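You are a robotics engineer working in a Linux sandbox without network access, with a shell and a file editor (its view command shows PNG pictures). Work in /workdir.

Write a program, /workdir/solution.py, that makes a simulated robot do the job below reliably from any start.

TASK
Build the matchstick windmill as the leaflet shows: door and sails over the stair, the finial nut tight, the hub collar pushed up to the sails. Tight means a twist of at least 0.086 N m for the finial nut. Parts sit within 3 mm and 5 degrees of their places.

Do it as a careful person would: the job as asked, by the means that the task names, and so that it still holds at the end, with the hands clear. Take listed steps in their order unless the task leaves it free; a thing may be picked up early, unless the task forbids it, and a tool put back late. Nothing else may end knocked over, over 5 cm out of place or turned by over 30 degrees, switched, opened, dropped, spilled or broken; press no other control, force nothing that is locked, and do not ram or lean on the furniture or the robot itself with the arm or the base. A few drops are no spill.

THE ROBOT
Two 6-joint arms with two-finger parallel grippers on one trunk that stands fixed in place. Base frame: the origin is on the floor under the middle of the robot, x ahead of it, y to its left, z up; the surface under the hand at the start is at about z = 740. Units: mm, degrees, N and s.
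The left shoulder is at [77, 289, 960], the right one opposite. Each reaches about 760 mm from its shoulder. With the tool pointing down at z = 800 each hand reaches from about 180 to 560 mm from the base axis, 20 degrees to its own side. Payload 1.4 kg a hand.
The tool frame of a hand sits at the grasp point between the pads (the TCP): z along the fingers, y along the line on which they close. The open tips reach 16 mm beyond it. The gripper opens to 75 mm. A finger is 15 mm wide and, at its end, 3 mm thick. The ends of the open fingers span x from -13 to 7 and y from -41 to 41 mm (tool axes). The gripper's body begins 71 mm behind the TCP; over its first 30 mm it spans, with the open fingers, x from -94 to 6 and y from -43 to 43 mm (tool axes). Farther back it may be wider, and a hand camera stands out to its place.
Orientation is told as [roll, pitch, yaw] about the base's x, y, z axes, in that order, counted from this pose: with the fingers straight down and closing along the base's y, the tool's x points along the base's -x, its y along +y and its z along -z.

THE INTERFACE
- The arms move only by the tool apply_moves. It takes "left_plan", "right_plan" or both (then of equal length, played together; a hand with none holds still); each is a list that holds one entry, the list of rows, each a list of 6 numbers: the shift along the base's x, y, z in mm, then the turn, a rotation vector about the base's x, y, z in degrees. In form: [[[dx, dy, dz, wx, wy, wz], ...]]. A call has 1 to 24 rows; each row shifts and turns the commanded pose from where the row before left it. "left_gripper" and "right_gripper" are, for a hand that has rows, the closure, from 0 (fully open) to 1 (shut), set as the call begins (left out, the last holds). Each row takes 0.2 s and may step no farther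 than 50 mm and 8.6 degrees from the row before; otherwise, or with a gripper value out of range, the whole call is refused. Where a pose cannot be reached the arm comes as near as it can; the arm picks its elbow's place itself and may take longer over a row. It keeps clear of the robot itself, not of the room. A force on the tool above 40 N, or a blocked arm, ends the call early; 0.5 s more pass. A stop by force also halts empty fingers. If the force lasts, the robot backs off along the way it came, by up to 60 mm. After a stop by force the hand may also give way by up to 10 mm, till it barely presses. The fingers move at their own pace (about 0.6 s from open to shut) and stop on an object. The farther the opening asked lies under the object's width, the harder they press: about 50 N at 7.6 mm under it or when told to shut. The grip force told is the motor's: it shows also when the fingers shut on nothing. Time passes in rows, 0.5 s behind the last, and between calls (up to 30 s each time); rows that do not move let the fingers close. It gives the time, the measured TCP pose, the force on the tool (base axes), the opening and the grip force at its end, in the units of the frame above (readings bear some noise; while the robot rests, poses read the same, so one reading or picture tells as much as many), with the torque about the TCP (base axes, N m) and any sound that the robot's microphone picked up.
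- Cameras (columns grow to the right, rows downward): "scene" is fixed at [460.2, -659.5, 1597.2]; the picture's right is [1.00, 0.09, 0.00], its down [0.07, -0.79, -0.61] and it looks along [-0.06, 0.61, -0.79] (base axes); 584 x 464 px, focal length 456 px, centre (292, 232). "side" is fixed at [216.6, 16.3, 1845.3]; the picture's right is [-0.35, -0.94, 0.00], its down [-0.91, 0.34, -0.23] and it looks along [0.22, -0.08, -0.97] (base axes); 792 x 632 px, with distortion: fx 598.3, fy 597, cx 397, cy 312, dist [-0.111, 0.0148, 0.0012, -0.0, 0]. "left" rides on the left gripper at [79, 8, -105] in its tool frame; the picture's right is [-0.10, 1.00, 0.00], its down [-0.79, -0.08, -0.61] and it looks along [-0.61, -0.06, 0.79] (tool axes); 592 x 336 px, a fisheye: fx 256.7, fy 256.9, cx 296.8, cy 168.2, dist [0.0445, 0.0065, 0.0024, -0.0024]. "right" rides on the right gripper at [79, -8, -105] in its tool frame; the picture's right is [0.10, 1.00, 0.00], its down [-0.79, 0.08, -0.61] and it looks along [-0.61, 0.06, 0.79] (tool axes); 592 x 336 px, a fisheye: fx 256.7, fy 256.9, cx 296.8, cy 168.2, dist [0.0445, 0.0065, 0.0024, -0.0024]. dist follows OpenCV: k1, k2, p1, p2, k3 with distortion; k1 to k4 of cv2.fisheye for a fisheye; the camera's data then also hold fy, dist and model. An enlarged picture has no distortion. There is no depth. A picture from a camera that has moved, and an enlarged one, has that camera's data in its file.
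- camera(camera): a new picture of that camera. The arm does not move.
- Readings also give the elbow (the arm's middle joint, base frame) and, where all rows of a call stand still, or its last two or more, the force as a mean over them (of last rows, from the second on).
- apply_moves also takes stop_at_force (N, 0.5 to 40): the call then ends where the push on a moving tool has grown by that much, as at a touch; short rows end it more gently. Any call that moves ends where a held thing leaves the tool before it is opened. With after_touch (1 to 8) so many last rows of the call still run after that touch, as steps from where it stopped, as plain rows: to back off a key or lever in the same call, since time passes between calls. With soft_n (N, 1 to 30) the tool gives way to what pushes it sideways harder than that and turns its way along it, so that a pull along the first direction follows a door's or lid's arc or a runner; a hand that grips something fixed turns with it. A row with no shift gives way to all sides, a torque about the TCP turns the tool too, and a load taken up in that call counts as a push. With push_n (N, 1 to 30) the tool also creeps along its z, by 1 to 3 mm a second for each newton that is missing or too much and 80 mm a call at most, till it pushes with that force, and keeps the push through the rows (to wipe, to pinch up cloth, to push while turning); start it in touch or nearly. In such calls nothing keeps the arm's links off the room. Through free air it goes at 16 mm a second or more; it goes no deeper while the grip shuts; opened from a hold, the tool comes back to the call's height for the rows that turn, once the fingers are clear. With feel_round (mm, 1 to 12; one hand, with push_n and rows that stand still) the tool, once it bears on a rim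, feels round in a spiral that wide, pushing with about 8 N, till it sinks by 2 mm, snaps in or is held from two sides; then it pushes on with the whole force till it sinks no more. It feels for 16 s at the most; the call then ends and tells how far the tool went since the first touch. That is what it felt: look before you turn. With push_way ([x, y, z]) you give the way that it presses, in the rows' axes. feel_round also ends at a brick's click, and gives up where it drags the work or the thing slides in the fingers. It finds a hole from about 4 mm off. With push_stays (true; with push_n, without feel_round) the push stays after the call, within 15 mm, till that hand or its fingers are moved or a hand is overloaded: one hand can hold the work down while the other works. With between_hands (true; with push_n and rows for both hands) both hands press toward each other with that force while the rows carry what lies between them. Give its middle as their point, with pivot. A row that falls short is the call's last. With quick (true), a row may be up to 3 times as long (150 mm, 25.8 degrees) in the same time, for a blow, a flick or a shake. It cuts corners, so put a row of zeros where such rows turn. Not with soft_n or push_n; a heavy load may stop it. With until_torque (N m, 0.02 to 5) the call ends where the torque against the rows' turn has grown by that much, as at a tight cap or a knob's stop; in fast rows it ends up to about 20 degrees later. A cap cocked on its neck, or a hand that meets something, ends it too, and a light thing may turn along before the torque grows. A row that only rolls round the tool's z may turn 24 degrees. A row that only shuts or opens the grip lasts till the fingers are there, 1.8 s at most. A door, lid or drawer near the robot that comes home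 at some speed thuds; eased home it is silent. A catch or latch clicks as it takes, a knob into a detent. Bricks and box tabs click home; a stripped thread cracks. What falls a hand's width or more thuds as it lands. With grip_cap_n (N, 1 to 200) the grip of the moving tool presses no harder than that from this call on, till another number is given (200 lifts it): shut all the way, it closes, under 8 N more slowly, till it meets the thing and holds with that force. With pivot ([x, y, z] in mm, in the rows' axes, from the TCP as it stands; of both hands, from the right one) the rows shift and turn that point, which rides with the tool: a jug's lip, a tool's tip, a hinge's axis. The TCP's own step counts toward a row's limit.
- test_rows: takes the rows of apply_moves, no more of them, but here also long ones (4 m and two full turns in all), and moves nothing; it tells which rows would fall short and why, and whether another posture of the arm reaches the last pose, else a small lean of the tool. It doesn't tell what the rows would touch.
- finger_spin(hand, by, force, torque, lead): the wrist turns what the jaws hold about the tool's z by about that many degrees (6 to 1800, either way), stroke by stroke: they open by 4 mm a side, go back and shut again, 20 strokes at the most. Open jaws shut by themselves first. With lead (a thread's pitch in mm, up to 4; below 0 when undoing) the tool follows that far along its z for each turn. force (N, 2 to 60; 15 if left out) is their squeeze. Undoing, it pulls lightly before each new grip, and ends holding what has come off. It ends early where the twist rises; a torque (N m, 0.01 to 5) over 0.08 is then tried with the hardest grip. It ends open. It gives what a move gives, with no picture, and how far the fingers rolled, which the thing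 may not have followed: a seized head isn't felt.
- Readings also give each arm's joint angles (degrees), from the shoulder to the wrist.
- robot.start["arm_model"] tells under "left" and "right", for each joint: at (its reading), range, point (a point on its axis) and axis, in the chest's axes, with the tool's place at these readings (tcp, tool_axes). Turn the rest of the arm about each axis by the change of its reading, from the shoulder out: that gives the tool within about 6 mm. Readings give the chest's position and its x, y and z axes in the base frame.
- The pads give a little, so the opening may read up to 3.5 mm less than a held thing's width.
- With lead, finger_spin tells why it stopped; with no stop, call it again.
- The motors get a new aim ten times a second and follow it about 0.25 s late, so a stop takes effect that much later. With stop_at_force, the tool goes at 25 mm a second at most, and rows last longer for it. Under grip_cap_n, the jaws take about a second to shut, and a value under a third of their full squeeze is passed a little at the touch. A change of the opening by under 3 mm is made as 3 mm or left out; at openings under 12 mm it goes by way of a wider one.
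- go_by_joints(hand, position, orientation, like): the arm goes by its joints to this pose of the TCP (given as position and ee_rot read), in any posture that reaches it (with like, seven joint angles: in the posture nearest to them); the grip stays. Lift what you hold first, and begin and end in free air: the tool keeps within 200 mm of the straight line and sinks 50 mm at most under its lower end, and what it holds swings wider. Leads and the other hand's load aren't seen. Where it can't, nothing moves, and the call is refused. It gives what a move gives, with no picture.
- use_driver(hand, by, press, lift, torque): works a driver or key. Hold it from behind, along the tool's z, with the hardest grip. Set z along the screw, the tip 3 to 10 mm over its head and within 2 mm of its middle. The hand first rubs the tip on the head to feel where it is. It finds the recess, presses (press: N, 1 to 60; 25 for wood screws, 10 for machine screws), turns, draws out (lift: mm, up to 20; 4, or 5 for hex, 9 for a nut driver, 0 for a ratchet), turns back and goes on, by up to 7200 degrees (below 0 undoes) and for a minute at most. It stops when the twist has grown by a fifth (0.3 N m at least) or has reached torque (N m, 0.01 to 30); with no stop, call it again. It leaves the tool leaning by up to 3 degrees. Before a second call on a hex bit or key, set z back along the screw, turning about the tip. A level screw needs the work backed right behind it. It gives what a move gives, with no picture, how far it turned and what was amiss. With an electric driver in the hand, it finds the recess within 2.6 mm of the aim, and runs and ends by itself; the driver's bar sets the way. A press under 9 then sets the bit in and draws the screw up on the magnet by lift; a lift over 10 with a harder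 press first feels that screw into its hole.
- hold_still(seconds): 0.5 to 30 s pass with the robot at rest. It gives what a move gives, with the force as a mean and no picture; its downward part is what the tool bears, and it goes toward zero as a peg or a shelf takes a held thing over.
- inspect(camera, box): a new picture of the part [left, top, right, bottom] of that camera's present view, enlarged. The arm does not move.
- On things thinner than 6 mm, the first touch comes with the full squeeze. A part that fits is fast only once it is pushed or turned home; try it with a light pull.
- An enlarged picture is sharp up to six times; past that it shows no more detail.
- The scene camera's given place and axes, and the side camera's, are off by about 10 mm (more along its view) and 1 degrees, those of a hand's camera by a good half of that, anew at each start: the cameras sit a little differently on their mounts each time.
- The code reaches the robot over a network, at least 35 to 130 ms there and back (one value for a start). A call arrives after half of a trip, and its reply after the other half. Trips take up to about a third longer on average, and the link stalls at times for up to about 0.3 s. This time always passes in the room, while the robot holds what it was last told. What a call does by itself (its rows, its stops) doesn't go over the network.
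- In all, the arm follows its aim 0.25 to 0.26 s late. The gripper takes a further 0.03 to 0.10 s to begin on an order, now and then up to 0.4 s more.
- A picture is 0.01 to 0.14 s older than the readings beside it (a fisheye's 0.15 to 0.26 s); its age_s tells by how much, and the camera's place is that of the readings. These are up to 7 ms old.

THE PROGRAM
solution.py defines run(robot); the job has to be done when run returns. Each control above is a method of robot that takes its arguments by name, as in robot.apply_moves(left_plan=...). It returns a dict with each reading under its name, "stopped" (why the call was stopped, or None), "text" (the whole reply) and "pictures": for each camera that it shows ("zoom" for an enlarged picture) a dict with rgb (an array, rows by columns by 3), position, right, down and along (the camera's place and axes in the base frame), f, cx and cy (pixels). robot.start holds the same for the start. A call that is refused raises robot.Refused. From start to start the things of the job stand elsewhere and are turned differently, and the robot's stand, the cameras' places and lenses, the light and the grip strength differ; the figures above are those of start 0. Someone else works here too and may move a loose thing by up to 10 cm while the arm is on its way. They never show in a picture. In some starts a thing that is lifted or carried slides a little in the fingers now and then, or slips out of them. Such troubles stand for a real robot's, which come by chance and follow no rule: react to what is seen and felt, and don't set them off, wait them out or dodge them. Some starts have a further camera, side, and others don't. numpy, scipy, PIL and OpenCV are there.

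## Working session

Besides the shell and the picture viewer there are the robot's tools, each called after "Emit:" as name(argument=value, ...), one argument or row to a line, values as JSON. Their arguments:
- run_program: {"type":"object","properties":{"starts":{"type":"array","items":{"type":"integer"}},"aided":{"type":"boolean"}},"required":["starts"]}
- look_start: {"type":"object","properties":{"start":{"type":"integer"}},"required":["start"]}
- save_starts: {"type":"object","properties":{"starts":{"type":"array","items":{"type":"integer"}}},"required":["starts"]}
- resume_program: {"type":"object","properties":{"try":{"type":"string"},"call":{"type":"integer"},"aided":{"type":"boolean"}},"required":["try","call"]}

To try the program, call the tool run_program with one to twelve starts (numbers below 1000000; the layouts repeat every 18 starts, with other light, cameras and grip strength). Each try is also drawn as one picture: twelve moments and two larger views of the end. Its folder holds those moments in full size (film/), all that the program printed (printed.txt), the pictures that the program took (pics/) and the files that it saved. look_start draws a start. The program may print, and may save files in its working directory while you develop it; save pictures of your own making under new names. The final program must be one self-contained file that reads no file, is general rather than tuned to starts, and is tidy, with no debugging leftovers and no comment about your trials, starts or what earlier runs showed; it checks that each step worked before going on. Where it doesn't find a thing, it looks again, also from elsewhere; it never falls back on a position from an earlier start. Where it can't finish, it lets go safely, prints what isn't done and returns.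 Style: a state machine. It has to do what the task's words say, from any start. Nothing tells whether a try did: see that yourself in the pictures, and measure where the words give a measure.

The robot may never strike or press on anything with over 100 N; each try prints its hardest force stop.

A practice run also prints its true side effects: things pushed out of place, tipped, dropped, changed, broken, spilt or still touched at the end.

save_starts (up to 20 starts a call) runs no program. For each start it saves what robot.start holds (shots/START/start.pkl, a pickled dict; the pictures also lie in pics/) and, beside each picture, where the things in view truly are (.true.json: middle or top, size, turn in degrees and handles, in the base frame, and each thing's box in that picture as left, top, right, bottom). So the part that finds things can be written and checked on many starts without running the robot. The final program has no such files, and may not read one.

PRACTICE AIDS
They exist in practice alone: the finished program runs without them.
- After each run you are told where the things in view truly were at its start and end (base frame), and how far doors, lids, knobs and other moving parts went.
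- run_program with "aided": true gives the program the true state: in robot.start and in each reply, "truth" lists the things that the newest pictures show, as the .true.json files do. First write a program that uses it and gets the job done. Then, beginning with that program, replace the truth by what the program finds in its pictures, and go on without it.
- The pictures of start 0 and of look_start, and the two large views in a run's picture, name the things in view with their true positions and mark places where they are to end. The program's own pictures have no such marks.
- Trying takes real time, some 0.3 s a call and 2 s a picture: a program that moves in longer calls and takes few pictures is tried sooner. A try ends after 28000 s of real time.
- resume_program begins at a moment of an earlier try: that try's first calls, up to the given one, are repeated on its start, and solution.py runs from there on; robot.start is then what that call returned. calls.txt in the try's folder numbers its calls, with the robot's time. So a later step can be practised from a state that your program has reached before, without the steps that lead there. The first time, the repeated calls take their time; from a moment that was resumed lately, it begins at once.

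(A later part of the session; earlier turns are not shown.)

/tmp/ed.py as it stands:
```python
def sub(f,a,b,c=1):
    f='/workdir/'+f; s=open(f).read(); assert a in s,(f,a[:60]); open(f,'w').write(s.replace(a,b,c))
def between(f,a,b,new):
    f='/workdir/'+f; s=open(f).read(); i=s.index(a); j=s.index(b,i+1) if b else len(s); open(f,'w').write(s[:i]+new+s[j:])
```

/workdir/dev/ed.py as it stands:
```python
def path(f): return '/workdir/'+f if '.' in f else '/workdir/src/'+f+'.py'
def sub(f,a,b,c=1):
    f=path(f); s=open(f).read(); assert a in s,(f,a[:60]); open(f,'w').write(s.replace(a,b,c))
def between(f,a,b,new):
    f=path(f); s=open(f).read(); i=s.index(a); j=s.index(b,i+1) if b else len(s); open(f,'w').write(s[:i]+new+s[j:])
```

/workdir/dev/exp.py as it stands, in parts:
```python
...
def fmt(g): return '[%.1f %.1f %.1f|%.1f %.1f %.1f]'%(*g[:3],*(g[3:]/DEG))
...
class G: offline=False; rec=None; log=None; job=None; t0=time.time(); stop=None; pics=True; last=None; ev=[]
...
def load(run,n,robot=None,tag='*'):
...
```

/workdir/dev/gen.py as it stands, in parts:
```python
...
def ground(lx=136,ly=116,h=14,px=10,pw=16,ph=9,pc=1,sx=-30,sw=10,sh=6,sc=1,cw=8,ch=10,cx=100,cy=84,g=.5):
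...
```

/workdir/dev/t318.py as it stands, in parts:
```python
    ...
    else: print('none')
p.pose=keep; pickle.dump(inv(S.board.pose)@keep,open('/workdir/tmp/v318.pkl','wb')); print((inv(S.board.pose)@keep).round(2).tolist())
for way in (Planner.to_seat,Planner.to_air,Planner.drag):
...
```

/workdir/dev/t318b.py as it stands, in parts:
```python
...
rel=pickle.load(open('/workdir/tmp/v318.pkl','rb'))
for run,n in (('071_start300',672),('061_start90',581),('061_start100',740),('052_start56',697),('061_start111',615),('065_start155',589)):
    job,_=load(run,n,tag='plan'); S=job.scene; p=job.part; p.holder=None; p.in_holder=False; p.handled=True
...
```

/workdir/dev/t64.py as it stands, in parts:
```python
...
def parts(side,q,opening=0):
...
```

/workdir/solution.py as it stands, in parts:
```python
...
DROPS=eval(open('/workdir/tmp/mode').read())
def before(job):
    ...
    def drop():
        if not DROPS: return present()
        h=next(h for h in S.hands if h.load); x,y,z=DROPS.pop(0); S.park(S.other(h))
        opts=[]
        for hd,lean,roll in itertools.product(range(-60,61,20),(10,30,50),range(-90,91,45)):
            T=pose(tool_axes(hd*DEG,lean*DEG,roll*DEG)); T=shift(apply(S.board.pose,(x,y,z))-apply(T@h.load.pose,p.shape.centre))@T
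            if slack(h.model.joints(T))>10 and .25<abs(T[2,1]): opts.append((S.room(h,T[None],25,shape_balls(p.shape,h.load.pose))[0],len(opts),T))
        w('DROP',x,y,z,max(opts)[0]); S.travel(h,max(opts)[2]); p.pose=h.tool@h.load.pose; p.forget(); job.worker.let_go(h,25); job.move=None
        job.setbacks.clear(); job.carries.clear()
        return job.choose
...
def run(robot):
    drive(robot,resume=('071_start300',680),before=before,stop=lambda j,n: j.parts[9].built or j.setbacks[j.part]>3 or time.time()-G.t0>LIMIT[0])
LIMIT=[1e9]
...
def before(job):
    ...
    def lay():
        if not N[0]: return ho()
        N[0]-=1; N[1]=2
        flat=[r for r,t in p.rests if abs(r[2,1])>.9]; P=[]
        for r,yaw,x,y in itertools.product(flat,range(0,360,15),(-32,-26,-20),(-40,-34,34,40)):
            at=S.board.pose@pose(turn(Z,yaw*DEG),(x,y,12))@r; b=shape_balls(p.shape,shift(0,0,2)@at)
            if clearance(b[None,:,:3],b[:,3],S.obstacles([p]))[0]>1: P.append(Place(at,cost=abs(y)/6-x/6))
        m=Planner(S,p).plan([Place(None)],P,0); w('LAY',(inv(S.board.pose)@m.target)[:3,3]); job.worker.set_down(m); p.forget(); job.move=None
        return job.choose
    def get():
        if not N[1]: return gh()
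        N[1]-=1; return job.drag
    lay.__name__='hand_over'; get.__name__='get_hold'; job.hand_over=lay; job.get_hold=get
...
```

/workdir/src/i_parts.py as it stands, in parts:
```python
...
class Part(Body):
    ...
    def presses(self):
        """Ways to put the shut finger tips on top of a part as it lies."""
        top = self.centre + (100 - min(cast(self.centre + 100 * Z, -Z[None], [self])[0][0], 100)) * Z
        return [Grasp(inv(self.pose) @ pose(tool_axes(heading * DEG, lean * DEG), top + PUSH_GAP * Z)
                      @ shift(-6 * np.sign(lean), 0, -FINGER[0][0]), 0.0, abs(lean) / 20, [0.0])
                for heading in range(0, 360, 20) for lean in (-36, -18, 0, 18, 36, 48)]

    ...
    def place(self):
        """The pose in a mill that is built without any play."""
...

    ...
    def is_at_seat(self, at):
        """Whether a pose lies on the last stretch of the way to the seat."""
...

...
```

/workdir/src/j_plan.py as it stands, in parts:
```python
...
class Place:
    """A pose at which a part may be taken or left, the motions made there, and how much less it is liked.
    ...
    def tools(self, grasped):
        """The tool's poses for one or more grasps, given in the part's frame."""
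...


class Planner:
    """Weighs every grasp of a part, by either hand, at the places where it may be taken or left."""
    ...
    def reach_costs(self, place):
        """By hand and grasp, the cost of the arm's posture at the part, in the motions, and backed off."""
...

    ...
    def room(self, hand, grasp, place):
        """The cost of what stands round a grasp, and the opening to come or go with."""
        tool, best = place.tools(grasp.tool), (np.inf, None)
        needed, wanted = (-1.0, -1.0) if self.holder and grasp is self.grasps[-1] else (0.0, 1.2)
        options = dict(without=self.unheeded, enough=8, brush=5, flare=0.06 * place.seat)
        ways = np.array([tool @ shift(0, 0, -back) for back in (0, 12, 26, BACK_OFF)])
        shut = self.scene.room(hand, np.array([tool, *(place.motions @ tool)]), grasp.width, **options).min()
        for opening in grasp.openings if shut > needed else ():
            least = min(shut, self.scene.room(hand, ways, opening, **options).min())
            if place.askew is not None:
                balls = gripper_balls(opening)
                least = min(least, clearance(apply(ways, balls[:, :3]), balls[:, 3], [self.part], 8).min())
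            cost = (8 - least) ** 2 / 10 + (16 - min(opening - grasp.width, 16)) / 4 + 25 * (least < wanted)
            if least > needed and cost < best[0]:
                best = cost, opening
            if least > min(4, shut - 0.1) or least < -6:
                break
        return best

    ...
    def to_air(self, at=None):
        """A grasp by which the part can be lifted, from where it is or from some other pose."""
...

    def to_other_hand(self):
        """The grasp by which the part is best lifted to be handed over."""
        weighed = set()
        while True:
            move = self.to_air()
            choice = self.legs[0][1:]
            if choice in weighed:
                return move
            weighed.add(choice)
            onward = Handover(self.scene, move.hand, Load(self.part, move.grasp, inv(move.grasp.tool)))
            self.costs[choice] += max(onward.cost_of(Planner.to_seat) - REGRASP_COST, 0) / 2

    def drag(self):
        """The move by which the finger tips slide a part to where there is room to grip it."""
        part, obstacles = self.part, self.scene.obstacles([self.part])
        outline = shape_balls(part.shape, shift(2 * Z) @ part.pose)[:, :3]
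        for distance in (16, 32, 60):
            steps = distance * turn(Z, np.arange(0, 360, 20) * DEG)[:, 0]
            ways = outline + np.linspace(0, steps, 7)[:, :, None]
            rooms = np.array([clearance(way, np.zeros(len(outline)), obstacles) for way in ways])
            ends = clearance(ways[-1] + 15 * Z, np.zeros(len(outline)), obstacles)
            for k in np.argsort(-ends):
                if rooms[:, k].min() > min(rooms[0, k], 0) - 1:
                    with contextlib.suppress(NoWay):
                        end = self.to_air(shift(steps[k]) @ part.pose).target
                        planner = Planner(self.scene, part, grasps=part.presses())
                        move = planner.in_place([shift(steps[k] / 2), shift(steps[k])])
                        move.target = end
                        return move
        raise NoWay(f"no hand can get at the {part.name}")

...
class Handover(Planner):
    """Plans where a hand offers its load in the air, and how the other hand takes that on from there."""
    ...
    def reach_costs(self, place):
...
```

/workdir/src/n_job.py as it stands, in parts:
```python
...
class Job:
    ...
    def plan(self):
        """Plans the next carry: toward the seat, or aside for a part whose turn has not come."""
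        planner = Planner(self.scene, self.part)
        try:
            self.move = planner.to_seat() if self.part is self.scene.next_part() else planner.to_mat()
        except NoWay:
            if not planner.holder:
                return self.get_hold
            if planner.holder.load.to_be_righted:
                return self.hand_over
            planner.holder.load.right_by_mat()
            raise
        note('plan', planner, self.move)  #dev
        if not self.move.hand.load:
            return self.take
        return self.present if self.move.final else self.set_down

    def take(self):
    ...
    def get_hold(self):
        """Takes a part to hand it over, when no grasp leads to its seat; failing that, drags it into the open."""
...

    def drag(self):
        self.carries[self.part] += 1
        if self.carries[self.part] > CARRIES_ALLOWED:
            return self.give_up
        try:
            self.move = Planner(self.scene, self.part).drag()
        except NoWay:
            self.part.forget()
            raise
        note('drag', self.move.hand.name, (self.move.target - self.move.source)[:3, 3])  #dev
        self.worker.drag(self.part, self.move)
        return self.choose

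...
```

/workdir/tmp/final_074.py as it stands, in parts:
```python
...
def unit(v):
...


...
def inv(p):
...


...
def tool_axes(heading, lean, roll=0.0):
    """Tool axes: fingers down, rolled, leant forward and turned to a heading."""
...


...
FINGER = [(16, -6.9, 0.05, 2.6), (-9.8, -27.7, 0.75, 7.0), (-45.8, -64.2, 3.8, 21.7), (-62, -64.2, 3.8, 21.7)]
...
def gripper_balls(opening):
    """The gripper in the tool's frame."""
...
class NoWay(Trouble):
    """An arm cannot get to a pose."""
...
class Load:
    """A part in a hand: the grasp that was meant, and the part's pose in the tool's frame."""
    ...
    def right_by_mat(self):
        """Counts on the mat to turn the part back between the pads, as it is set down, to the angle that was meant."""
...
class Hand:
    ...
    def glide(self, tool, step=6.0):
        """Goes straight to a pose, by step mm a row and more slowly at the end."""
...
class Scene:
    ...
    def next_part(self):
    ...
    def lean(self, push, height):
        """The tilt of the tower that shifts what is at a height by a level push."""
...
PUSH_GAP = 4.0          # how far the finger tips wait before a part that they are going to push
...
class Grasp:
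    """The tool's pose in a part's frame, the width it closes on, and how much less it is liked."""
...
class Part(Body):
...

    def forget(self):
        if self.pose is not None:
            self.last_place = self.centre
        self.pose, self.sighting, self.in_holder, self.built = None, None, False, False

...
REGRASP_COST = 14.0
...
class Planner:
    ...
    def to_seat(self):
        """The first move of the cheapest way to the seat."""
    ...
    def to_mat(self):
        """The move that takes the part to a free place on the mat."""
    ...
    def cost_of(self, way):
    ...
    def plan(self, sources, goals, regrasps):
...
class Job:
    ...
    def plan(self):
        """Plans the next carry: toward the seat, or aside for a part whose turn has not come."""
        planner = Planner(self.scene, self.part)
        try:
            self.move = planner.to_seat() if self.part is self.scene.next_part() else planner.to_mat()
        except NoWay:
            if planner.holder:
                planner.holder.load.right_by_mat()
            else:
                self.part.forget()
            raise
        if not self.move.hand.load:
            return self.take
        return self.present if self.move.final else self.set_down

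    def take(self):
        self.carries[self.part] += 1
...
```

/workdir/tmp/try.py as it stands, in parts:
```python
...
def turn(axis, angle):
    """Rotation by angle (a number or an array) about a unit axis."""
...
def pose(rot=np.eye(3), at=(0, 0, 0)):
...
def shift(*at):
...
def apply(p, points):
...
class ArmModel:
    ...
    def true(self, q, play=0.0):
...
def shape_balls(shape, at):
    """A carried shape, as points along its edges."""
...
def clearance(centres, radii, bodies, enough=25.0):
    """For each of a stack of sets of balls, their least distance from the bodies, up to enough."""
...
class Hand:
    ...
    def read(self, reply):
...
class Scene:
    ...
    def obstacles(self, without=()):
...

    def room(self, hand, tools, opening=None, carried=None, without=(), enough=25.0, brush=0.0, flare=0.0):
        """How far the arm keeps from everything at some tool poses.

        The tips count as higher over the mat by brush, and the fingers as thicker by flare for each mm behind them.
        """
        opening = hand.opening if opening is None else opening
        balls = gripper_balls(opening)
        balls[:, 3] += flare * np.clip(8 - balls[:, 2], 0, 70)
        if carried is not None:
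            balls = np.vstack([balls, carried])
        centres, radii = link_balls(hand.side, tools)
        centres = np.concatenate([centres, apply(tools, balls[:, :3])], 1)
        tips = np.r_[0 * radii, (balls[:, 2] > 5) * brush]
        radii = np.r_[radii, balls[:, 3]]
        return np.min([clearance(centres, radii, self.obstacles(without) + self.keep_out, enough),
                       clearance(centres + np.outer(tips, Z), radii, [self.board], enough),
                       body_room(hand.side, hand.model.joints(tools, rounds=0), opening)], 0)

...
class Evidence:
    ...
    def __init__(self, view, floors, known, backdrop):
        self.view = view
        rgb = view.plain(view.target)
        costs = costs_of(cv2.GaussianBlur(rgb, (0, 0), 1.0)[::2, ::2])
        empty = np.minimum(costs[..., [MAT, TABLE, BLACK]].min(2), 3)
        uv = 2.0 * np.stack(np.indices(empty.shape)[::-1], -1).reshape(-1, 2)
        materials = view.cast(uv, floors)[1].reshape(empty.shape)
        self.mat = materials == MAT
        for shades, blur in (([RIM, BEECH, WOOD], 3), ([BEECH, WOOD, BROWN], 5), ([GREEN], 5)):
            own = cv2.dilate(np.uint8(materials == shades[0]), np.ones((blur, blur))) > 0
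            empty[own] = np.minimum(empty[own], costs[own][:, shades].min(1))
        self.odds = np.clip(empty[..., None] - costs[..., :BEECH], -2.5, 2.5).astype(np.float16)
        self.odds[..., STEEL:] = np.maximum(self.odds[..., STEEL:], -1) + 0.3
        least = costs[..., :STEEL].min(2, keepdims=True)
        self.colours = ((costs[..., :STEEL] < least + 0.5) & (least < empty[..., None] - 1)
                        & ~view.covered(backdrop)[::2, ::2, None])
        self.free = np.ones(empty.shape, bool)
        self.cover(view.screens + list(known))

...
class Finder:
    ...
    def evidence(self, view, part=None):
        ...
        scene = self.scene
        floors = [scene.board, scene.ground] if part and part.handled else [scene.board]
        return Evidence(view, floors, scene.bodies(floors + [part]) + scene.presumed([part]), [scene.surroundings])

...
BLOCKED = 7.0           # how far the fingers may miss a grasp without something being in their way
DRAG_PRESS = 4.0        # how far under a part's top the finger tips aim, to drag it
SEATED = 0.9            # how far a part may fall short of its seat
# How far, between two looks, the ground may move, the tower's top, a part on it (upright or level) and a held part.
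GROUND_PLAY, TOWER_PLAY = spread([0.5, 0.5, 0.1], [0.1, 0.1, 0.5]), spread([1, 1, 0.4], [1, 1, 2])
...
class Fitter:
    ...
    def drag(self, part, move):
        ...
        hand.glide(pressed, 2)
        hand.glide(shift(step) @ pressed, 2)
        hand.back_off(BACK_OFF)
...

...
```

```bash
cd /workdir; cut -c1-150 runs/076_start300/log.txt | grep -v "joint own\|rel" | head -90
```

```text
680 == present tail vane 0s
680 DROP -110 110 50 25.0
684 == locate tail vane 17s
691  bymill 0.85/217 [2.2 0.7 2.6|0.0 0.4 0.3]
701  seen tail vane [-105.2   79.7    2.5] up [0.0, -1.0, -0.0] s0.53 c1.4 lead 2.0 n1
705  seen tail vane [-105.4   80.8    2.5] up [0.0, 1.0, 0.0] s0.78 c1.8 lead 27.3 n2
705 == make_room tail vane 48s
705 == plan tail vane 51s
705 == get_hold tail vane 52s
708  confirm [0.0 -0.2 -0.0|0.0 0.0 0.2] s0.64 c2.1 cam 0.85/214
710  missed [-0.7 0.4 2.7|-0.2 -0.4 0.1]
711  closed 32.5 34
713  load [-0.2 1.7 1.3|0.0 0.2 -0.4] s0.61 c1.8 n5 cam 0.77/351
713 == hand_over tail vane 78s
713 !! no hand can take the tail vane to its place plan<lay<run
713 == recover tail vane 79s
715 == plan tail vane 82s
715 !! no hand can take the tail vane to its place plan<to_seat<plan<run
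715 == recover tail vane 83s
717 == plan tail vane 85s
717 == hand_over tail vane 85s
717  plan RL cost 30.4 w 5 open 16 16 lean 35 q [ 39.  59.  73.  38.  55. 100.]
720  load [-0.1 0.5 0.2|0.8 0.2 -0.4] s0.65 c2.0 n1 cam 0.61/195
724  confirm [0.0 -3.2 1.5|-0.6 -0.4 0.5] s0.86 c1.4 cam 0.87/432
725  missed [-0.1 -1.1 0.9|0.3 0.0 0.1]
726  closed 4.3 5
731  load [-0.3 -0.3 0.9|0.2 0.5 -0.0] s0.84 c1.1 n1 cam 0.92/703
731 == plan tail vane 116s
731  plan RL cost 24.3 w 5 open None 16 lean 35 q [ 39.  60.  73.  39.  55. 100.]
731 == set_down tail vane 117s
733  load [-0.1 0.1 0.8|-0.1 -0.0 0.0] s0.88 c0.9 n1 cam 0.82/160
738  confirm [-0.4 0.2 0.0|0.0 -0.0 0.4] s0.86 c1.3 cam 0.75/133
738 == locate tail vane 129s
738 == make_room tail vane 129s
738 == plan tail vane 129s
738  plan L cost 2.4 w 5 open 21 21 lean 40 q [ 23.  26.  84.  29. 105.  18.]
738 == take tail vane 129s
742  confirm [-0.0 0.5 0.0|0.0 -0.0 -0.5] s0.84 c1.6 cam 0.85/144
743  missed [0.9 -1.3 1.2|0.3 0.4 0.2]
744  closed 4.7 5
746  load [0.6 -0.5 1.1|0.5 -0.7 -0.2] s0.71 c1.7 n1 cam 0.83/169
746 == plan tail vane 146s
746  plan L cost 0.1 w 5 open None 21 lean 41 q [ 23.  25.  86.  27. 104.  18.]
746 == present tail vane 146s
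753  load [-0.3 0.0 -0.0|0.1 -0.5 -0.3] s0.70 c2.1 n1 cam 0.00/0 0.93/240
753 == join tail vane 164s
762  peck 0.2 [-4.6  2.5  1.5]
775  peck 6.7 [-1.9  0.6 -0.6]
777  entered 7.2 0.6
780  push -0.7 [ 4.2 -1.6  2.3]
780 == let_go tail vane 215s
784  seat 0.1 aside 0.2 abs [-0.8 1.6 -0.6|-1.3 -2.0 -2.8]
784 == accept tail vane 222s
```

```bash
cd /workdir/dev; export OMP_NUM_THREADS=1 OPENBLAS_NUM_THREADS=1; python3 - <<'E'
from ed import *
sub('h_scene','''enough=25.0, brush=0.0, flare=0.0):''','''enough=25.0, brush=0.0, flare=0.0, floors=()):''')
sub('h_scene','''        The tips count as higher over the mat by brush, and the fingers as thicker by flare for each mm behind them.
''','''        The tips count as higher by brush over the mat and other floors, and the fingers as thicker by flare for
        each mm behind them.
''')
sub('h_scene','self.obstacles(without) + self.keep_out, enough),','self.obstacles([*without, *floors]) + self.keep_out, enough),')
sub('h_scene','radii, [self.board], enough),','radii, [self.board, *floors], enough),')
sub('j_plan','''        options = dict(without=self.unheeded, enough=8, brush=5, flare=0.06 * place.seat)
''','''        raised = apply(place.pose, self.part.shape.corners)[:, 2].min() > MAT_HEIGHT + 10
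        floors = [self.scene.ground] if raised and not (place.seat or self.part.is_at_seat(place.pose)) else []
        options = dict(without=self.unheeded, enough=8, brush=5, flare=0.06 * place.seat, floors=floors)
''')
sub('solution.py','(-32,-26,-20),(-40,-34,34,40)','(-38,-32,-26,-20),(-46,-40,-34,34,40,46)')
sub('solution.py',"j.parts[9].built or","j.parts[9].built or n=='present' and G.rec.n>690 or n=='set_down' or")
E
echo "[(-100,-90,50)]" > ../tmp/mode
```

```text
(no output)
```

Emit:
resume_program(
  try="071_start300",
  call=680,
)

```text
start 300: the program ran to its end; ended at 1432 s after 29 calls; force stops 0; side effects: mill vane is still touched; picture: runs/077_start300/film.png
truly, at the start (base frame, mm): door tier middle [588.0, 494.0, 772.0], turned -99.0 degrees; wide tier middle [334.0, 125.0, 772.0], turned -72.0 degrees; mill gallery middle [307.0, 399.0, 763.0], turned 11.0 degrees; medium tier middle [473.0, 527.0, 772.0], turned -1.0 degrees; narrow tier middle [416.0, 409.0, 772.0], turned 32.0 degrees; door stair middle [365.0, 235.0, 758.0], turned 53.0 degrees; mill head middle [590.0, -15.0, 781.0], turned 56.0 degrees; mill roof middle [557.0, -169.0, 763.0], turned 179.0 degrees; tail vane middle [543.0, -235.0, 778.0], turned -90.0 degrees; wind shaft middle [400.0, -10.0, 760.0], turned -90.0 degrees; sail arm middle [402.0, -218.0, 764.0], turned 85.0 degrees; sail arm middle [374.0, -145.0, 818.0], turned -99.0 degrees; hub collar middle [374.0, -240.0, 763.0], turned -90.0 degrees; finial nut middle [425.0, -121.0, 761.0], turned -111.0 degrees; rubbing cork middle [319.0, -432.0, 771.0], turned -90.0 degrees; burnisher middle [389.0, -432.0, 779.0], turned -90.0 degrees
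truly, at the end (base frame, mm): door tier middle [499.0, 130.0, 784.0], turned -88.0 degrees; wide tier middle [499.0, 130.0, 814.0], turned 2.0 degrees; mill gallery middle [499.0, 131.0, 838.0], turned -178.0 degrees; medium tier middle [499.0, 131.0, 862.0], turned 1.0 degrees; narrow tier middle [499.0, 131.0, 892.0], turned 91.0 degrees; door stair middle [451.0, 130.0, 770.0], turned -91.0 degrees; mill head middle [506.0, 132.0, 931.0], turned -89.0 degrees; mill roof middle [499.0, 131.0, 939.0], turned 180.0 degrees; tail vane middle [387.0, 41.0, 793.0], turned -133.0 degrees; wind shaft middle [400.0, -10.0, 760.0], turned -90.0 degrees; sail arm middle [402.0, -218.0, 764.0], turned 85.0 degrees; sail arm middle [374.0, -145.0, 818.0], turned 163.0 degrees; hub collar middle [374.0, -240.0, 763.0], turned -90.0 degrees; finial nut middle [499.0, 131.0, 962.0], turned -143.0 degrees; windmill kit board middle [474.0, 130.0, 759.0], turned -90.0 degrees; mill ground middle [489.0, 130.0, 763.0], turned -90.0 degrees
stopped at present tail vane
calls 709 60s
```

```bash
cd /workdir; cut -c1-150 runs/077_start300/log.txt | grep -v "joint own\|rel" | head -90
```

```text
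680 == present tail vane 0s
680 DROP -100 -90 50 25.0
683 == locate tail vane 16s
689  bymill 0.81/223 [1.1 0.5 1.5|-0.0 0.4 0.3]
695  seen tail vane [-86.2 -94.7  13.7] up [-0.82, -0.0, 0.58] s0.63 c2.2 lead 6.0 n1
699  seen tail vane [-86.8 -94.7  13.6] up [-0.82, 0.0, 0.58] s0.61 c1.9 lead 19.4 n2
699 == make_room tail vane 42s
699 == plan tail vane 42s
699  plan L cost 7.8 w 5 open 21 21 lean 50 q [ 24.  20.  98.  11. 109.  16.]
699 == take tail vane 42s
704  confirm [-0.4 0.5 -0.0|0.0 -0.0 -0.0] s0.72 c1.8 cam 0.75/119
706  missed [0.9 -1.4 2.6|-0.2 0.4 0.1]
707  closed 4.7 5
709  load [-0.4 0.8 2.0|1.6 0.9 -0.2] s0.61 c1.8 n1 cam 0.81/219
709 == plan tail vane 60s
709  plan L cost 3.9 w 5 open None 21 lean 52 q [ 25.  18. 101.   7. 109.  16.]
709 == present tail vane 60s
```

```bash
cd /workdir/dev; python3 - <<'E'
from ed import *
sub('solution.py',"n=='present' and G.rec.n>690 or n=='set_down' or","n in ('present','set_down') and not DROPS or")
sub('solution.py',"N[0]-=1; N[1]=2","N[0]-=1; N[1]=2; DROPS.clear()")
sub('solution.py',".25<abs(T[2,1])",".5<abs(T[2,1])")
E
echo "[(-100,-80,50),(-100,-70,50),(-100,-90,50)]" > ../tmp/mode
```

```text
(no output)
```

Emit:
resume_program(
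  try="071_start300",
  call=680,
)

```text
start 300: the program ran to its end; ended at 1499 s after 46 calls; force stops 0; side effects: mill vane is still touched; picture: runs/078_start300/film.png
truly, at the start (base frame, mm): door tier middle [588.0, 494.0, 772.0], turned -99.0 degrees; wide tier middle [334.0, 125.0, 772.0], turned -72.0 degrees; mill gallery middle [307.0, 399.0, 763.0], turned 11.0 degrees; medium tier middle [473.0, 527.0, 772.0], turned -1.0 degrees; narrow tier middle [416.0, 409.0, 772.0], turned 32.0 degrees; door stair middle [365.0, 235.0, 758.0], turned 53.0 degrees; mill head middle [590.0, -15.0, 781.0], turned 56.0 degrees; mill roof middle [557.0, -169.0, 763.0], turned 179.0 degrees; tail vane middle [543.0, -235.0, 778.0], turned -90.0 degrees; wind shaft middle [400.0, -10.0, 760.0], turned -90.0 degrees; sail arm middle [402.0, -218.0, 764.0], turned 85.0 degrees; sail arm middle [374.0, -145.0, 818.0], turned -99.0 degrees; hub collar middle [374.0, -240.0, 763.0], turned -90.0 degrees; finial nut middle [425.0, -121.0, 761.0], turned -111.0 degrees; rubbing cork middle [319.0, -432.0, 771.0], turned -90.0 degrees; burnisher middle [389.0, -432.0, 779.0], turned -90.0 degrees
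truly, at the end (base frame, mm): door tier middle [499.0, 130.0, 784.0], turned -88.0 degrees; wide tier middle [499.0, 130.0, 814.0], turned 2.0 degrees; mill gallery middle [499.0, 131.0, 838.0], turned -178.0 degrees; medium tier middle [499.0, 131.0, 862.0], turned 1.0 degrees; narrow tier middle [499.0, 131.0, 892.0], turned 91.0 degrees; door stair middle [451.0, 130.0, 770.0], turned -91.0 degrees; mill head middle [506.0, 132.0, 931.0], turned -89.0 degrees; mill roof middle [499.0, 131.0, 939.0], turned 180.0 degrees; tail vane middle [317.0, 49.0, 928.0], turned -63.0 degrees; wind shaft middle [400.0, -10.0, 760.0], turned -90.0 degrees; sail arm middle [402.0, -218.0, 764.0], turned 85.0 degrees; sail arm middle [374.0, -145.0, 818.0], turned 169.0 degrees; hub collar middle [374.0, -240.0, 763.0], turned -90.0 degrees; finial nut middle [499.0, 131.0, 962.0], turned -143.0 degrees; windmill kit board middle [474.0, 130.0, 759.0], turned -90.0 degrees; mill ground middle [489.0, 130.0, 763.0], turned -90.0 degrees
setback: no hand can take the tail vane to its place
setback: no hand can take the tail vane to its place
stopped at present tail vane
calls 726 146s
```

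```bash
cd /workdir; cut -c1-150 runs/078_start300/log.txt | grep -v "joint own\|rel" | head -90
```

```text
680 == present tail vane 0s
680 DROP -100 -80 50 25.0
684 == locate tail vane 16s
690  bymill 0.84/216 [1.8 0.3 1.5|0.0 0.4 0.2]
696  seen tail vane [-76.7 -80.3   2.5] up [0.0, -1.0, 0.0] s0.59 c2.0 lead 17.0 n1
700  seen tail vane [-76.5 -79.8   2.7] up [0.0, -1.0, 0.0] s0.66 c1.9 lead 29.7 n2
700 == make_room tail vane 43s
700 == plan tail vane 47s
700 == get_hold tail vane 48s
704  confirm [-0.3 -0.1 -0.0|0.0 0.0 0.6] s0.62 c1.9 cam 0.85/252
705  missed [-0.1 0.8 1.0|0.3 -0.4 -0.4]
706  closed 32.5 34
708  load [0.6 -0.2 0.8|1.5 1.5 0.0] s0.62 c2.2 n1 cam 0.84/326
708 == hand_over tail vane 104s
708 !! no hand can take the tail vane to its place plan<lay<run
708 == recover tail vane 107s
710 == plan tail vane 110s
710 !! no hand can take the tail vane to its place plan<to_seat<plan<run
710 == recover tail vane 111s
712 == plan tail vane 112s
712 == hand_over tail vane 113s
712  plan L cost 8.1 w 5 open 16 16 lean 40 q [ 23.  25.  84.  30. 105.  18.]
715  load [0.2 -0.1 0.4|-2.6 -0.3 1.1] s0.64 c2.3 n5 cam 0.91/604
719  confirm [1.0 -3.5 -1.5|3.4 -0.2 -1.9] s0.76 c1.9 cam 0.80/365
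720  missed [-0.8 -1.9 0.6|0.2 0.1 0.1]
721  closed 4.7 5
726  load [-1.3 0.8 0.8|0.1 0.3 -0.7] s0.66 c1.3 n1 cam 0.84/462
726 == plan tail vane 146s
726  plan L cost 1.4 w 5 open None 16 lean 41 q [ 23.  24.  85.  28. 105.  18.]
726 == present tail vane 146s
```

```bash
cd /workdir/dev; export OMP_NUM_THREADS=1 OPENBLAS_NUM_THREADS=1; cat > t318c.py <<'E'
from exp import *
G.offline=True; G.pics=False
job,_=load('078_start300',708,tag='hand-over'); S=job.scene; p=job.part
flat=[r for r,t in p.rests if abs(r[2,1])>.9]; P=[]
for r,yaw,x,y in itertools.product(flat,range(0,360,15),(-38,-32,-26,-20),(-46,-40,-34,34,40,46)):
    at=S.board.pose@pose(turn(Z,yaw*DEG),(x,y,12))@r; b=shape_balls(p.shape,shift(0,0,2)@at)
    c=clearance(b[None,:,:3],b[:,3],S.obstacles([p]))[0]
    if c>0: P.append(Place(at,cost=abs(y)/6-x/6)); last=c
print(len(P),P and last,fmt(gap(S.board.pose@GROUND_ON_BOARD,S.ground.pose)))
pl=Planner(S,p); C=np.array([pl.reach_costs(q)[1,-1] for q in P]); print(np.isfinite(C).sum())
R=[(S.room(S.hands[1],q.tools(pl.tools[-1])[None],34,without=[p],brush=5,floors=[S.ground])[0],k) for k,q in enumerate(P) if np.isfinite(C[k])]
print(sorted(R)[-5:],pl.tools[-1][:3,:3])
E
python3 t318c.py
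```

```text
843 2.069752304275731 [0.2 0.0 -0.1|-0.0 -0.0 -0.1]
128
[(np.float64(-1.1873444344055812), 359), (np.float64(-1.148372671108696), 365), (np.float64(-1.0041013096459968), 387), (np.float64(-0.9675146205177808), 386), (np.float64(-0.09520098916264885), 364)] [[ 0.  -1.   0. ]
 [ 0.5  0.   0.9]
 [-0.9  0.   0.5]]
```

```bash
cd /workdir/dev; python3 - <<'E'
from ed import *
sub('solution.py',"N=[1,0]","N=[1,1]")
sub('solution.py',"(-38,-32,-26,-20),(-46,-40,-34,34,40,46)","(-42,-38,-32,-26,-20),(-48,-44,-40,-34,34,40,48)")
sub('solution.py',"        if not N[1]: return gh()\n","""        if not N[1] and N[0]:
            job.move=Planner(S,p).to_air(); job.take(); return lay
        if not N[1]: return gh()
""")
sub('solution.py',"N[0]-=1; N[1]=2;","N[0]-=1; N[1]=1;")
E
```

```text
(no output)
```

Emit:
resume_program(
  try="071_start300",
  call=680,
)

```text
start 300: the program ran to its end; ended at 1813 s after 157 calls; force stops 0; side effects: mill vane is still touched; picture: runs/079_start300/film.png
truly, at the start (base frame, mm): door tier middle [588.0, 494.0, 772.0], turned -99.0 degrees; wide tier middle [334.0, 125.0, 772.0], turned -72.0 degrees; mill gallery middle [307.0, 399.0, 763.0], turned 11.0 degrees; medium tier middle [473.0, 527.0, 772.0], turned -1.0 degrees; narrow tier middle [416.0, 409.0, 772.0], turned 32.0 degrees; door stair middle [365.0, 235.0, 758.0], turned 53.0 degrees; mill head middle [590.0, -15.0, 781.0], turned 56.0 degrees; mill roof middle [557.0, -169.0, 763.0], turned 179.0 degrees; tail vane middle [543.0, -235.0, 778.0], turned -90.0 degrees; wind shaft middle [400.0, -10.0, 760.0], turned -90.0 degrees; sail arm middle [402.0, -218.0, 764.0], turned 85.0 degrees; sail arm middle [374.0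, -145.0, 818.0], turned -99.0 degrees; hub collar middle [374.0, -240.0, 763.0], turned -90.0 degrees; finial nut middle [425.0, -121.0, 761.0], turned -111.0 degrees; rubbing cork middle [319.0, -432.0, 771.0], turned -90.0 degrees; burnisher middle [389.0, -432.0, 779.0], turned -90.0 degrees
truly, at the end (base frame, mm): door tier middle [499.0, 130.0, 784.0], turned -88.0 degrees; wide tier middle [499.0, 130.0, 814.0], turned 2.0 degrees; mill gallery middle [499.0, 131.0, 838.0], turned -178.0 degrees; medium tier middle [499.0, 131.0, 862.0], turned 1.0 degrees; narrow tier middle [499.0, 131.0, 892.0], turned 91.0 degrees; door stair middle [451.0, 130.0, 770.0], turned -91.0 degrees; mill head middle [506.0, 132.0, 931.0], turned -89.0 degrees; mill roof middle [499.0, 131.0, 939.0], turned 180.0 degrees; tail vane middle [317.0, 132.0, 919.0], turned -90.0 degrees; wind shaft middle [400.0, -10.0, 760.0], turned -90.0 degrees; sail arm middle [402.0, -218.0, 764.0], turned 85.0 degrees; sail arm middle [374.0, -145.0, 818.0], turned 173.0 degrees; hub collar middle [374.0, -240.0, 763.0], turned -90.0 degrees; finial nut middle [499.0, 131.0, 962.0], turned -143.0 degrees; windmill kit board middle [474.0, 130.0, 759.0], turned -90.0 degrees; mill ground middle [489.0, 130.0, 763.0], turned -90.0 degrees
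stopped at set_down tail vane
calls 837 387s
```

```bash
cd /workdir; cut -c1-150 runs/079_start300/log.txt | grep -v "joint own\|rel" | head -90
```

```text
680 == present tail vane 0s
680 DROP -100 -80 50 25.0
684 == locate tail vane 16s
690  bymill 0.85/230 [1.1 0.8 2.0|0.0 0.4 0.2]
704  seen tail vane [-110.8  -88.6    4.7] up [0.04, 1.0, 0.09] s0.69 c1.9 lead 16.0 n1
707  seen tail vane [-111.9  -90.     2.3] up [-0.0, 1.0, -0.0] s0.62 c1.8 lead 20.8 n2
707 == make_room tail vane 60s
707 == plan tail vane 64s
707 == get_hold tail vane 65s
707 == drag tail vane 65s
707  drag left [-8.  13.9 -0. ]
712  confirm [0.8 -0.2 -0.0|0.0 0.0 -0.3] s0.69 c2.0 cam 0.70/88
717 == locate tail vane 94s
722  bymill 0.79/247 [0.4 2.1 0.9|-0.3 0.3 -0.1]
741  seen tail vane [-113.4  -85.1    4.1] up [0.03, 1.0, 0.02] s0.72 c1.8 lead 15.0 n1
745  seen tail vane [-112.3  -86.4    2.7] up [-0.0, 1.0, 0.0] s0.66 c1.9 lead 27.0 n2
745 == make_room tail vane 147s
745 == plan tail vane 151s
745 == get_hold tail vane 152s
752  confirm [0.9 0.1 -0.0|0.0 0.0 -0.2] s0.64 c2.1 cam 0.73/62
754  missed [-0.5 0.3 2.2|-0.1 0.1 0.2]
755  closed 32.5 34
757  load [-0.0 -0.8 -1.1|-3.0 1.3 -0.3] s0.70 c2.1 n1 cam 0.74/66
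757 == hand_over tail vane 172s
757 LAY [-28.5  21.5  14.5]
761  load [-0.3 -0.4 0.8|-0.8 0.2 -0.1] s0.64 c1.9 n1 cam 0.86/197
766  confirm [0.5 0.8 -0.0|0.0 0.0 -1.2] s0.63 c2.0 cam 0.80/150
766 == locate tail vane 202s
776  seen tail vane [-38.6  49.   18. ] up [-0.0, 1.0, 0.03] s0.65 c1.6 lead 13.6 n1
780  seen tail vane [-36.8  48.5  14.3] up [0.02, 1.0, -0.06] s0.69 c1.7 lead 27.1 n2
780 == make_room tail vane 226s
780 == plan tail vane 230s
780 == get_hold tail vane 231s
780 == drag tail vane 231s
780  drag left [-2.8 15.8 -0. ]
785  confirm [0.3 0.3 0.1|2.2 -1.8 1.0] s0.66 c1.9 cam 0.88/170
789 == locate tail vane 257s
799  seen tail vane [-42.2  54.7  26. ] up [0.02, 1.0, 0.08] s0.78 c1.5 lead 18.1 n1
803  seen tail vane [-35.8  39.6  22.8] up [0.07, 0.99, -0.09] s0.62 c1.7 lead 15.1 n1
806  seen tail vane [-35.9  53.1  14.2] up [0.03, 1.0, -0.05] s0.65 c1.5 lead 9.9 n1
810  seen tail vane [-35.9  53.3  14.2] up [0.03, 1.0, -0.05] s0.65 c1.7 lead 27.2 n2
810 == make_room tail vane 298s
810 == plan tail vane 301s
810 == get_hold tail vane 302s
815  confirm [-0.2 0.5 0.1|1.7 -1.4 0.2] s0.66 c1.9 cam 0.82/131
816  missed [0.8 0.4 1.1|-0.4 0.3 0.3]
817  closed 32.9 34
819  load [-0.5 0.2 0.6|-0.3 0.2 -0.3] s0.49 c2.0 n5 cam 0.87/206
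819 == hand_over tail vane 343s
819  plan RL cost 40.1 w 5 open 16 16 lean 55 q [ 46.  33. 137. -46.  78.  -9.]
823  load [-0.3 -0.7 -0.8|-2.0 1.2 -0.1] s0.64 c2.1 n1 cam 0.82/218
828  confirm [0.2 -0.8 0.9|1.5 -0.6 0.5] s0.86 c1.3 cam 0.89/384
830  missed [1.9 -1.1 1.3|-0.0 0.1 0.0]
831  closed 4.7 5
837  load [-1.1 -0.3 0.4|0.0 0.2 0.8] s0.75 c1.5 n1 cam 0.88/383
837 == plan tail vane 386s
837  plan RL cost 23.5 w 5 open None 16 lean 54 q [ 46.  32. 136. -44.  79.  -9.]
837 == set_down tail vane 387s
```

```bash
cd /workdir/dev; export OMP_NUM_THREADS=1 OPENBLAS_NUM_THREADS=1; cat > t318d.py <<'E'
from exp import *
G.offline=True
for n0,n1 in ((707,717),(780,789)):
    job,_=load('079_start300',n1,tag='locate'); S=job.scene; h=S.hands[0]; m=job.move
    print('lean',(m.source@m.grasp.tool)[:3,2],'top',apply(m.source@m.grasp.tool,(0,0,16))-S.board.pose[:3,3])
    for n in range(n1-5,n1+1):
        name,k,d=pickle.load(open('/workdir/runs/079_start300/r/%04d.pkl'%n,'rb'))
        if name=='apply_moves':
            h.read(d); print(n,'cmd',np.sum(k['left_plan'][0],0),'tip',apply(h.model.true(h.q),(0,0,16))-S.board.pose[:3,3],'F',h.force)
E
python3 t318d.py
```

```text
lean [ 0. -0. -1.] top [-111.9  -90.     8.8]
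713 cmd [ -0.9   0.8 -41.6  -0.2   0.3  -1.1] tip [-110.   -92.4   10.5] F [-1.1  0.3  0.9]
714 cmd [ 2.8  0.   4.5  0.4 -0.   0.1] tip [-110.3  -90.6   10.5] F [-2.6  0.7  0.4]
715 cmd [ -1.4   1.7 -12.6  -0.4   0.    0.6] tip [-110.9  -90.4    5.7] F [-1.8  0.8  4.9]
716 cmd [-0.4 13.2 13.  -0.9 -1.8 -0.2] tip [-110.4  -83.3    6.8] F [ 1.8 -2.8 -1.3]
717 cmd [ 7.5 -8.1 54.7 -2.6 -1.2  0.4] tip [-113.1  -78.    45.4] F [ 0.5 -1.2 -2.4]
lean [ 0. -0. -1.] top [-36.8  48.5  20.8]
784 cmd [ 222.5 -237.  -183.   -12.7    5.1   53.9] tip [-35.9  50.5  62.1] F [-4.   1.5 -0.1]
786 cmd [-10.6   5.1 -47.    2.5  -0.5   1.1] tip [-37.9  51.1  21.8] F [ 0.5 -0.2  1.4]
787 cmd [ 8.8 -7.5 -1.1 -1.7 -1.2 -0.6] tip [-34.6  48.7  18.5] F [-4.   0.8  3.2]
788 cmd [-6.9 19.2  6.8  0.  -0.4  0.2] tip [-34.1  57.   19.1] F [ 3.7 -2.4  1.1]
789 cmd [  5.9 -11.   53.7  -1.6  -1.7   0.6] tip [-39.3  56.   58.9] F [ 0.  -0.4 -2.2]
```

```bash
cd /workdir/dev; export OMP_NUM_THREADS=1 OPENBLAS_NUM_THREADS=1; cat > e80.py <<'E'
from ed import *
sub('l_work','hand.glide(shift(step) @ pressed, 2)','hand.glide(shift(step + DRAG_LAG * unit(step)) @ pressed, 2)')
sub('l_work','''to drag it
''','''to drag it
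DRAG_LAG = 12.0         # how far it then trails their aim
''')
sub('k_find','''        floors = [scene.board, scene.ground] if part and part.handled else [scene.board]
''','''        fallen = part and part.handled and not any(hand.load for hand in scene.hands)
        floors = [scene.board, scene.ground] if fallen else [scene.board]
''')
sub('k_find','([BEECH, WOOD, BROWN], 5), ([GREEN], 5)','([BEECH, WOOD, BROWN], 5), ([WOOD, BROWN], 5), ([GREEN], 5)')
between('j_plan','''        weighed = set()
''','''    def drag(self):''','''        best, least = None, np.inf
        with contextlib.suppress(NoWay):
            for _ in range(14):
                move = self.to_air()
                if least < self.cost + REGRASP_COST / 2:
                    break
                onward = Handover(self.scene, move.hand, Load(self.part, move.grasp, inv(move.grasp.tool)))
                cost = self.cost + onward.cost_of(Planner.to_seat) / 2
                if cost < least:
                    best, least = move, cost
                self.costs[self.legs[0][1:]] = np.inf
        if best is None:
            raise NoWay(f"no hand can pass the {self.part.name} to the other")
        return best

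''')
between('i_parts','''        return [Grasp(inv(self.pose) @ pose(tool_axes(heading''','''    def forget(self):''','''        heading, lean = np.radians(np.meshgrid(range(0, 360, 20), (-36, -18, 0, 18, 36, 48))).reshape(2, -1)
        tips = np.outer(6 * np.sign(lean), X) + FINGER[0][0] * Z
        tools, balls = pose(tool_axes(heading, lean), top + PUSH_GAP * Z) @ shift(-tips), gripper_balls(0)
        free = clearance(apply(tools, balls[:, :3]), balls[:, 3], [self], PUSH_GAP) > 1
        return [Grasp(inv(self.pose) @ tools[k], 0.0, 3 * abs(lean[k]), [0.0]) for k in np.flatnonzero(free)]

''')
sub('j_plan','''        part, obstacles = self.part, self.scene.obstacles([self.part])
''','''        part, presses, obstacles = self.part, self.part.presses(), self.scene.obstacles([self.part])
''')
sub('j_plan','for distance in (16, 32, 60):','for distance in (16, 32, 60) if presses else ():')
sub('j_plan','grasps=part.presses())','grasps=presses)')
sub('n_job','''            if not planner.holder:
                return self.get_hold
            if planner.holder.load.to_be_righted:
                return self.hand_over
            planner.holder.load.right_by_mat()
            raise
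''','''            if planner.holder:
                if due and planner.holder.load.to_be_righted:
                    return self.hand_over
                planner.holder.load.right_by_mat()
            else:
                if due and self.setbacks[self.part]:
                    return self.get_hold
                self.part.forget()
            raise
''')
sub('n_job','''        planner = Planner(self.scene, self.part)
        try:
            self.move = planner.to_seat() if self.part is self.scene.next_part() else planner.to_mat()
''','''        planner, due = Planner(self.scene, self.part), self.part is self.scene.next_part()
        try:
            self.move = planner.to_seat() if due else planner.to_mat()
''')
E
python3 e80.py; cat > t319.py <<'E'
from exp import *
G.offline=True; G.pics=False
rel=pickle.load(open('/workdir/tmp/v318.pkl','rb'))
job,_=load('071_start300',672,tag='plan'); S=job.scene; p=job.part; p.holder=None; p.in_holder=False; p.handled=True
p.pose=S.board.pose@rel; job.setbacks[p]=1
print(job.plan().__name__,job.get_hold().__name__); m=Planner(S,p).drag(); print(m.hand.name,(m.target-m.source)[:3,3],apply(m.source@m.grasp.tool,(6,0,16))-p.centre,(m.source@m.grasp.tool)[:3,2])
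job,_=load('065_start155',589,tag='plan'); S=job.scene; p=job.part; p.holder=None; p.in_holder=False; p.handled=True
r=[r for r,t in p.rests if r[2,1]>.9][0]; p.pose=pose(np.eye(3),np.array([350,147,752])+S.board.pose[:3,3]-[474,230,752])@r
t=time.time(); m=Planner(S,p).to_other_hand(); print(m.hand.name,p.grasps.index(m.grasp),Handover(S,m.hand,Load(p,m.grasp,inv(m.grasp.tool))).cost_of(Planner.to_seat),time.time()-t)
for n in (639,740):
    job,_=load('065_start155',n,tag='plan'); S=job.scene; p=job.part; t=time.time(); m=Planner(S,p).to_air()
    print(p.name,Handover(S,m.hand,Load(p,m.grasp,inv(m.grasp.tool))).cost_of(Planner.to_seat),Planner(S,p).cost_of(Planner.drag),time.time()-t)
E
python3 t319.py; cat > t320.py <<'E'
from exp import *
G.offline=True; G.pics=False
for n in (328,364,382,589,597,605,639,683,740,781):
    job,_=load('065_start155',n,tag='plan'); job.plan()
E
python3 t320.py > ../tmp/n.txt; SRC=/workdir/tmp/src_074 python3 t320.py > ../tmp/o.txt; diff ../tmp/n.txt ../tmp/o.txt && wc -l ../tmp/n.txt; cd ..; python3 build.py solution.py; python3 -c "import solution"; diff tmp/final_074.py solution.py | grep -c '^>'; grep -n "note(\|#dev" solution.py; cp solution.py tmp/final_080.py; cp -r src tmp/src_080
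```

```text
get_hold drag
left [ -8.  -13.9  -0. ] [-0.   0.   6.5] [ 0.6  0.5 -0.7]
left 174 31.541560437889423 33.72936654090881
wind shaft inf 1.0633219121420843 1.772047758102417
blue sail 10.965069661297896 1.3317095200332432 4.225926399230957
10 ../tmp/n.txt
unused names: []
unused members: []
long lines: 0 lines 3778
215
```

```bash
cd /workdir && cmp solution.py tmp/final_080.py && wc -l solution.py && python3 -c "import solution; print('ok')" && grep -n "#dev\|open(" solution.py | head
```

```text
3778 solution.py
ok
```

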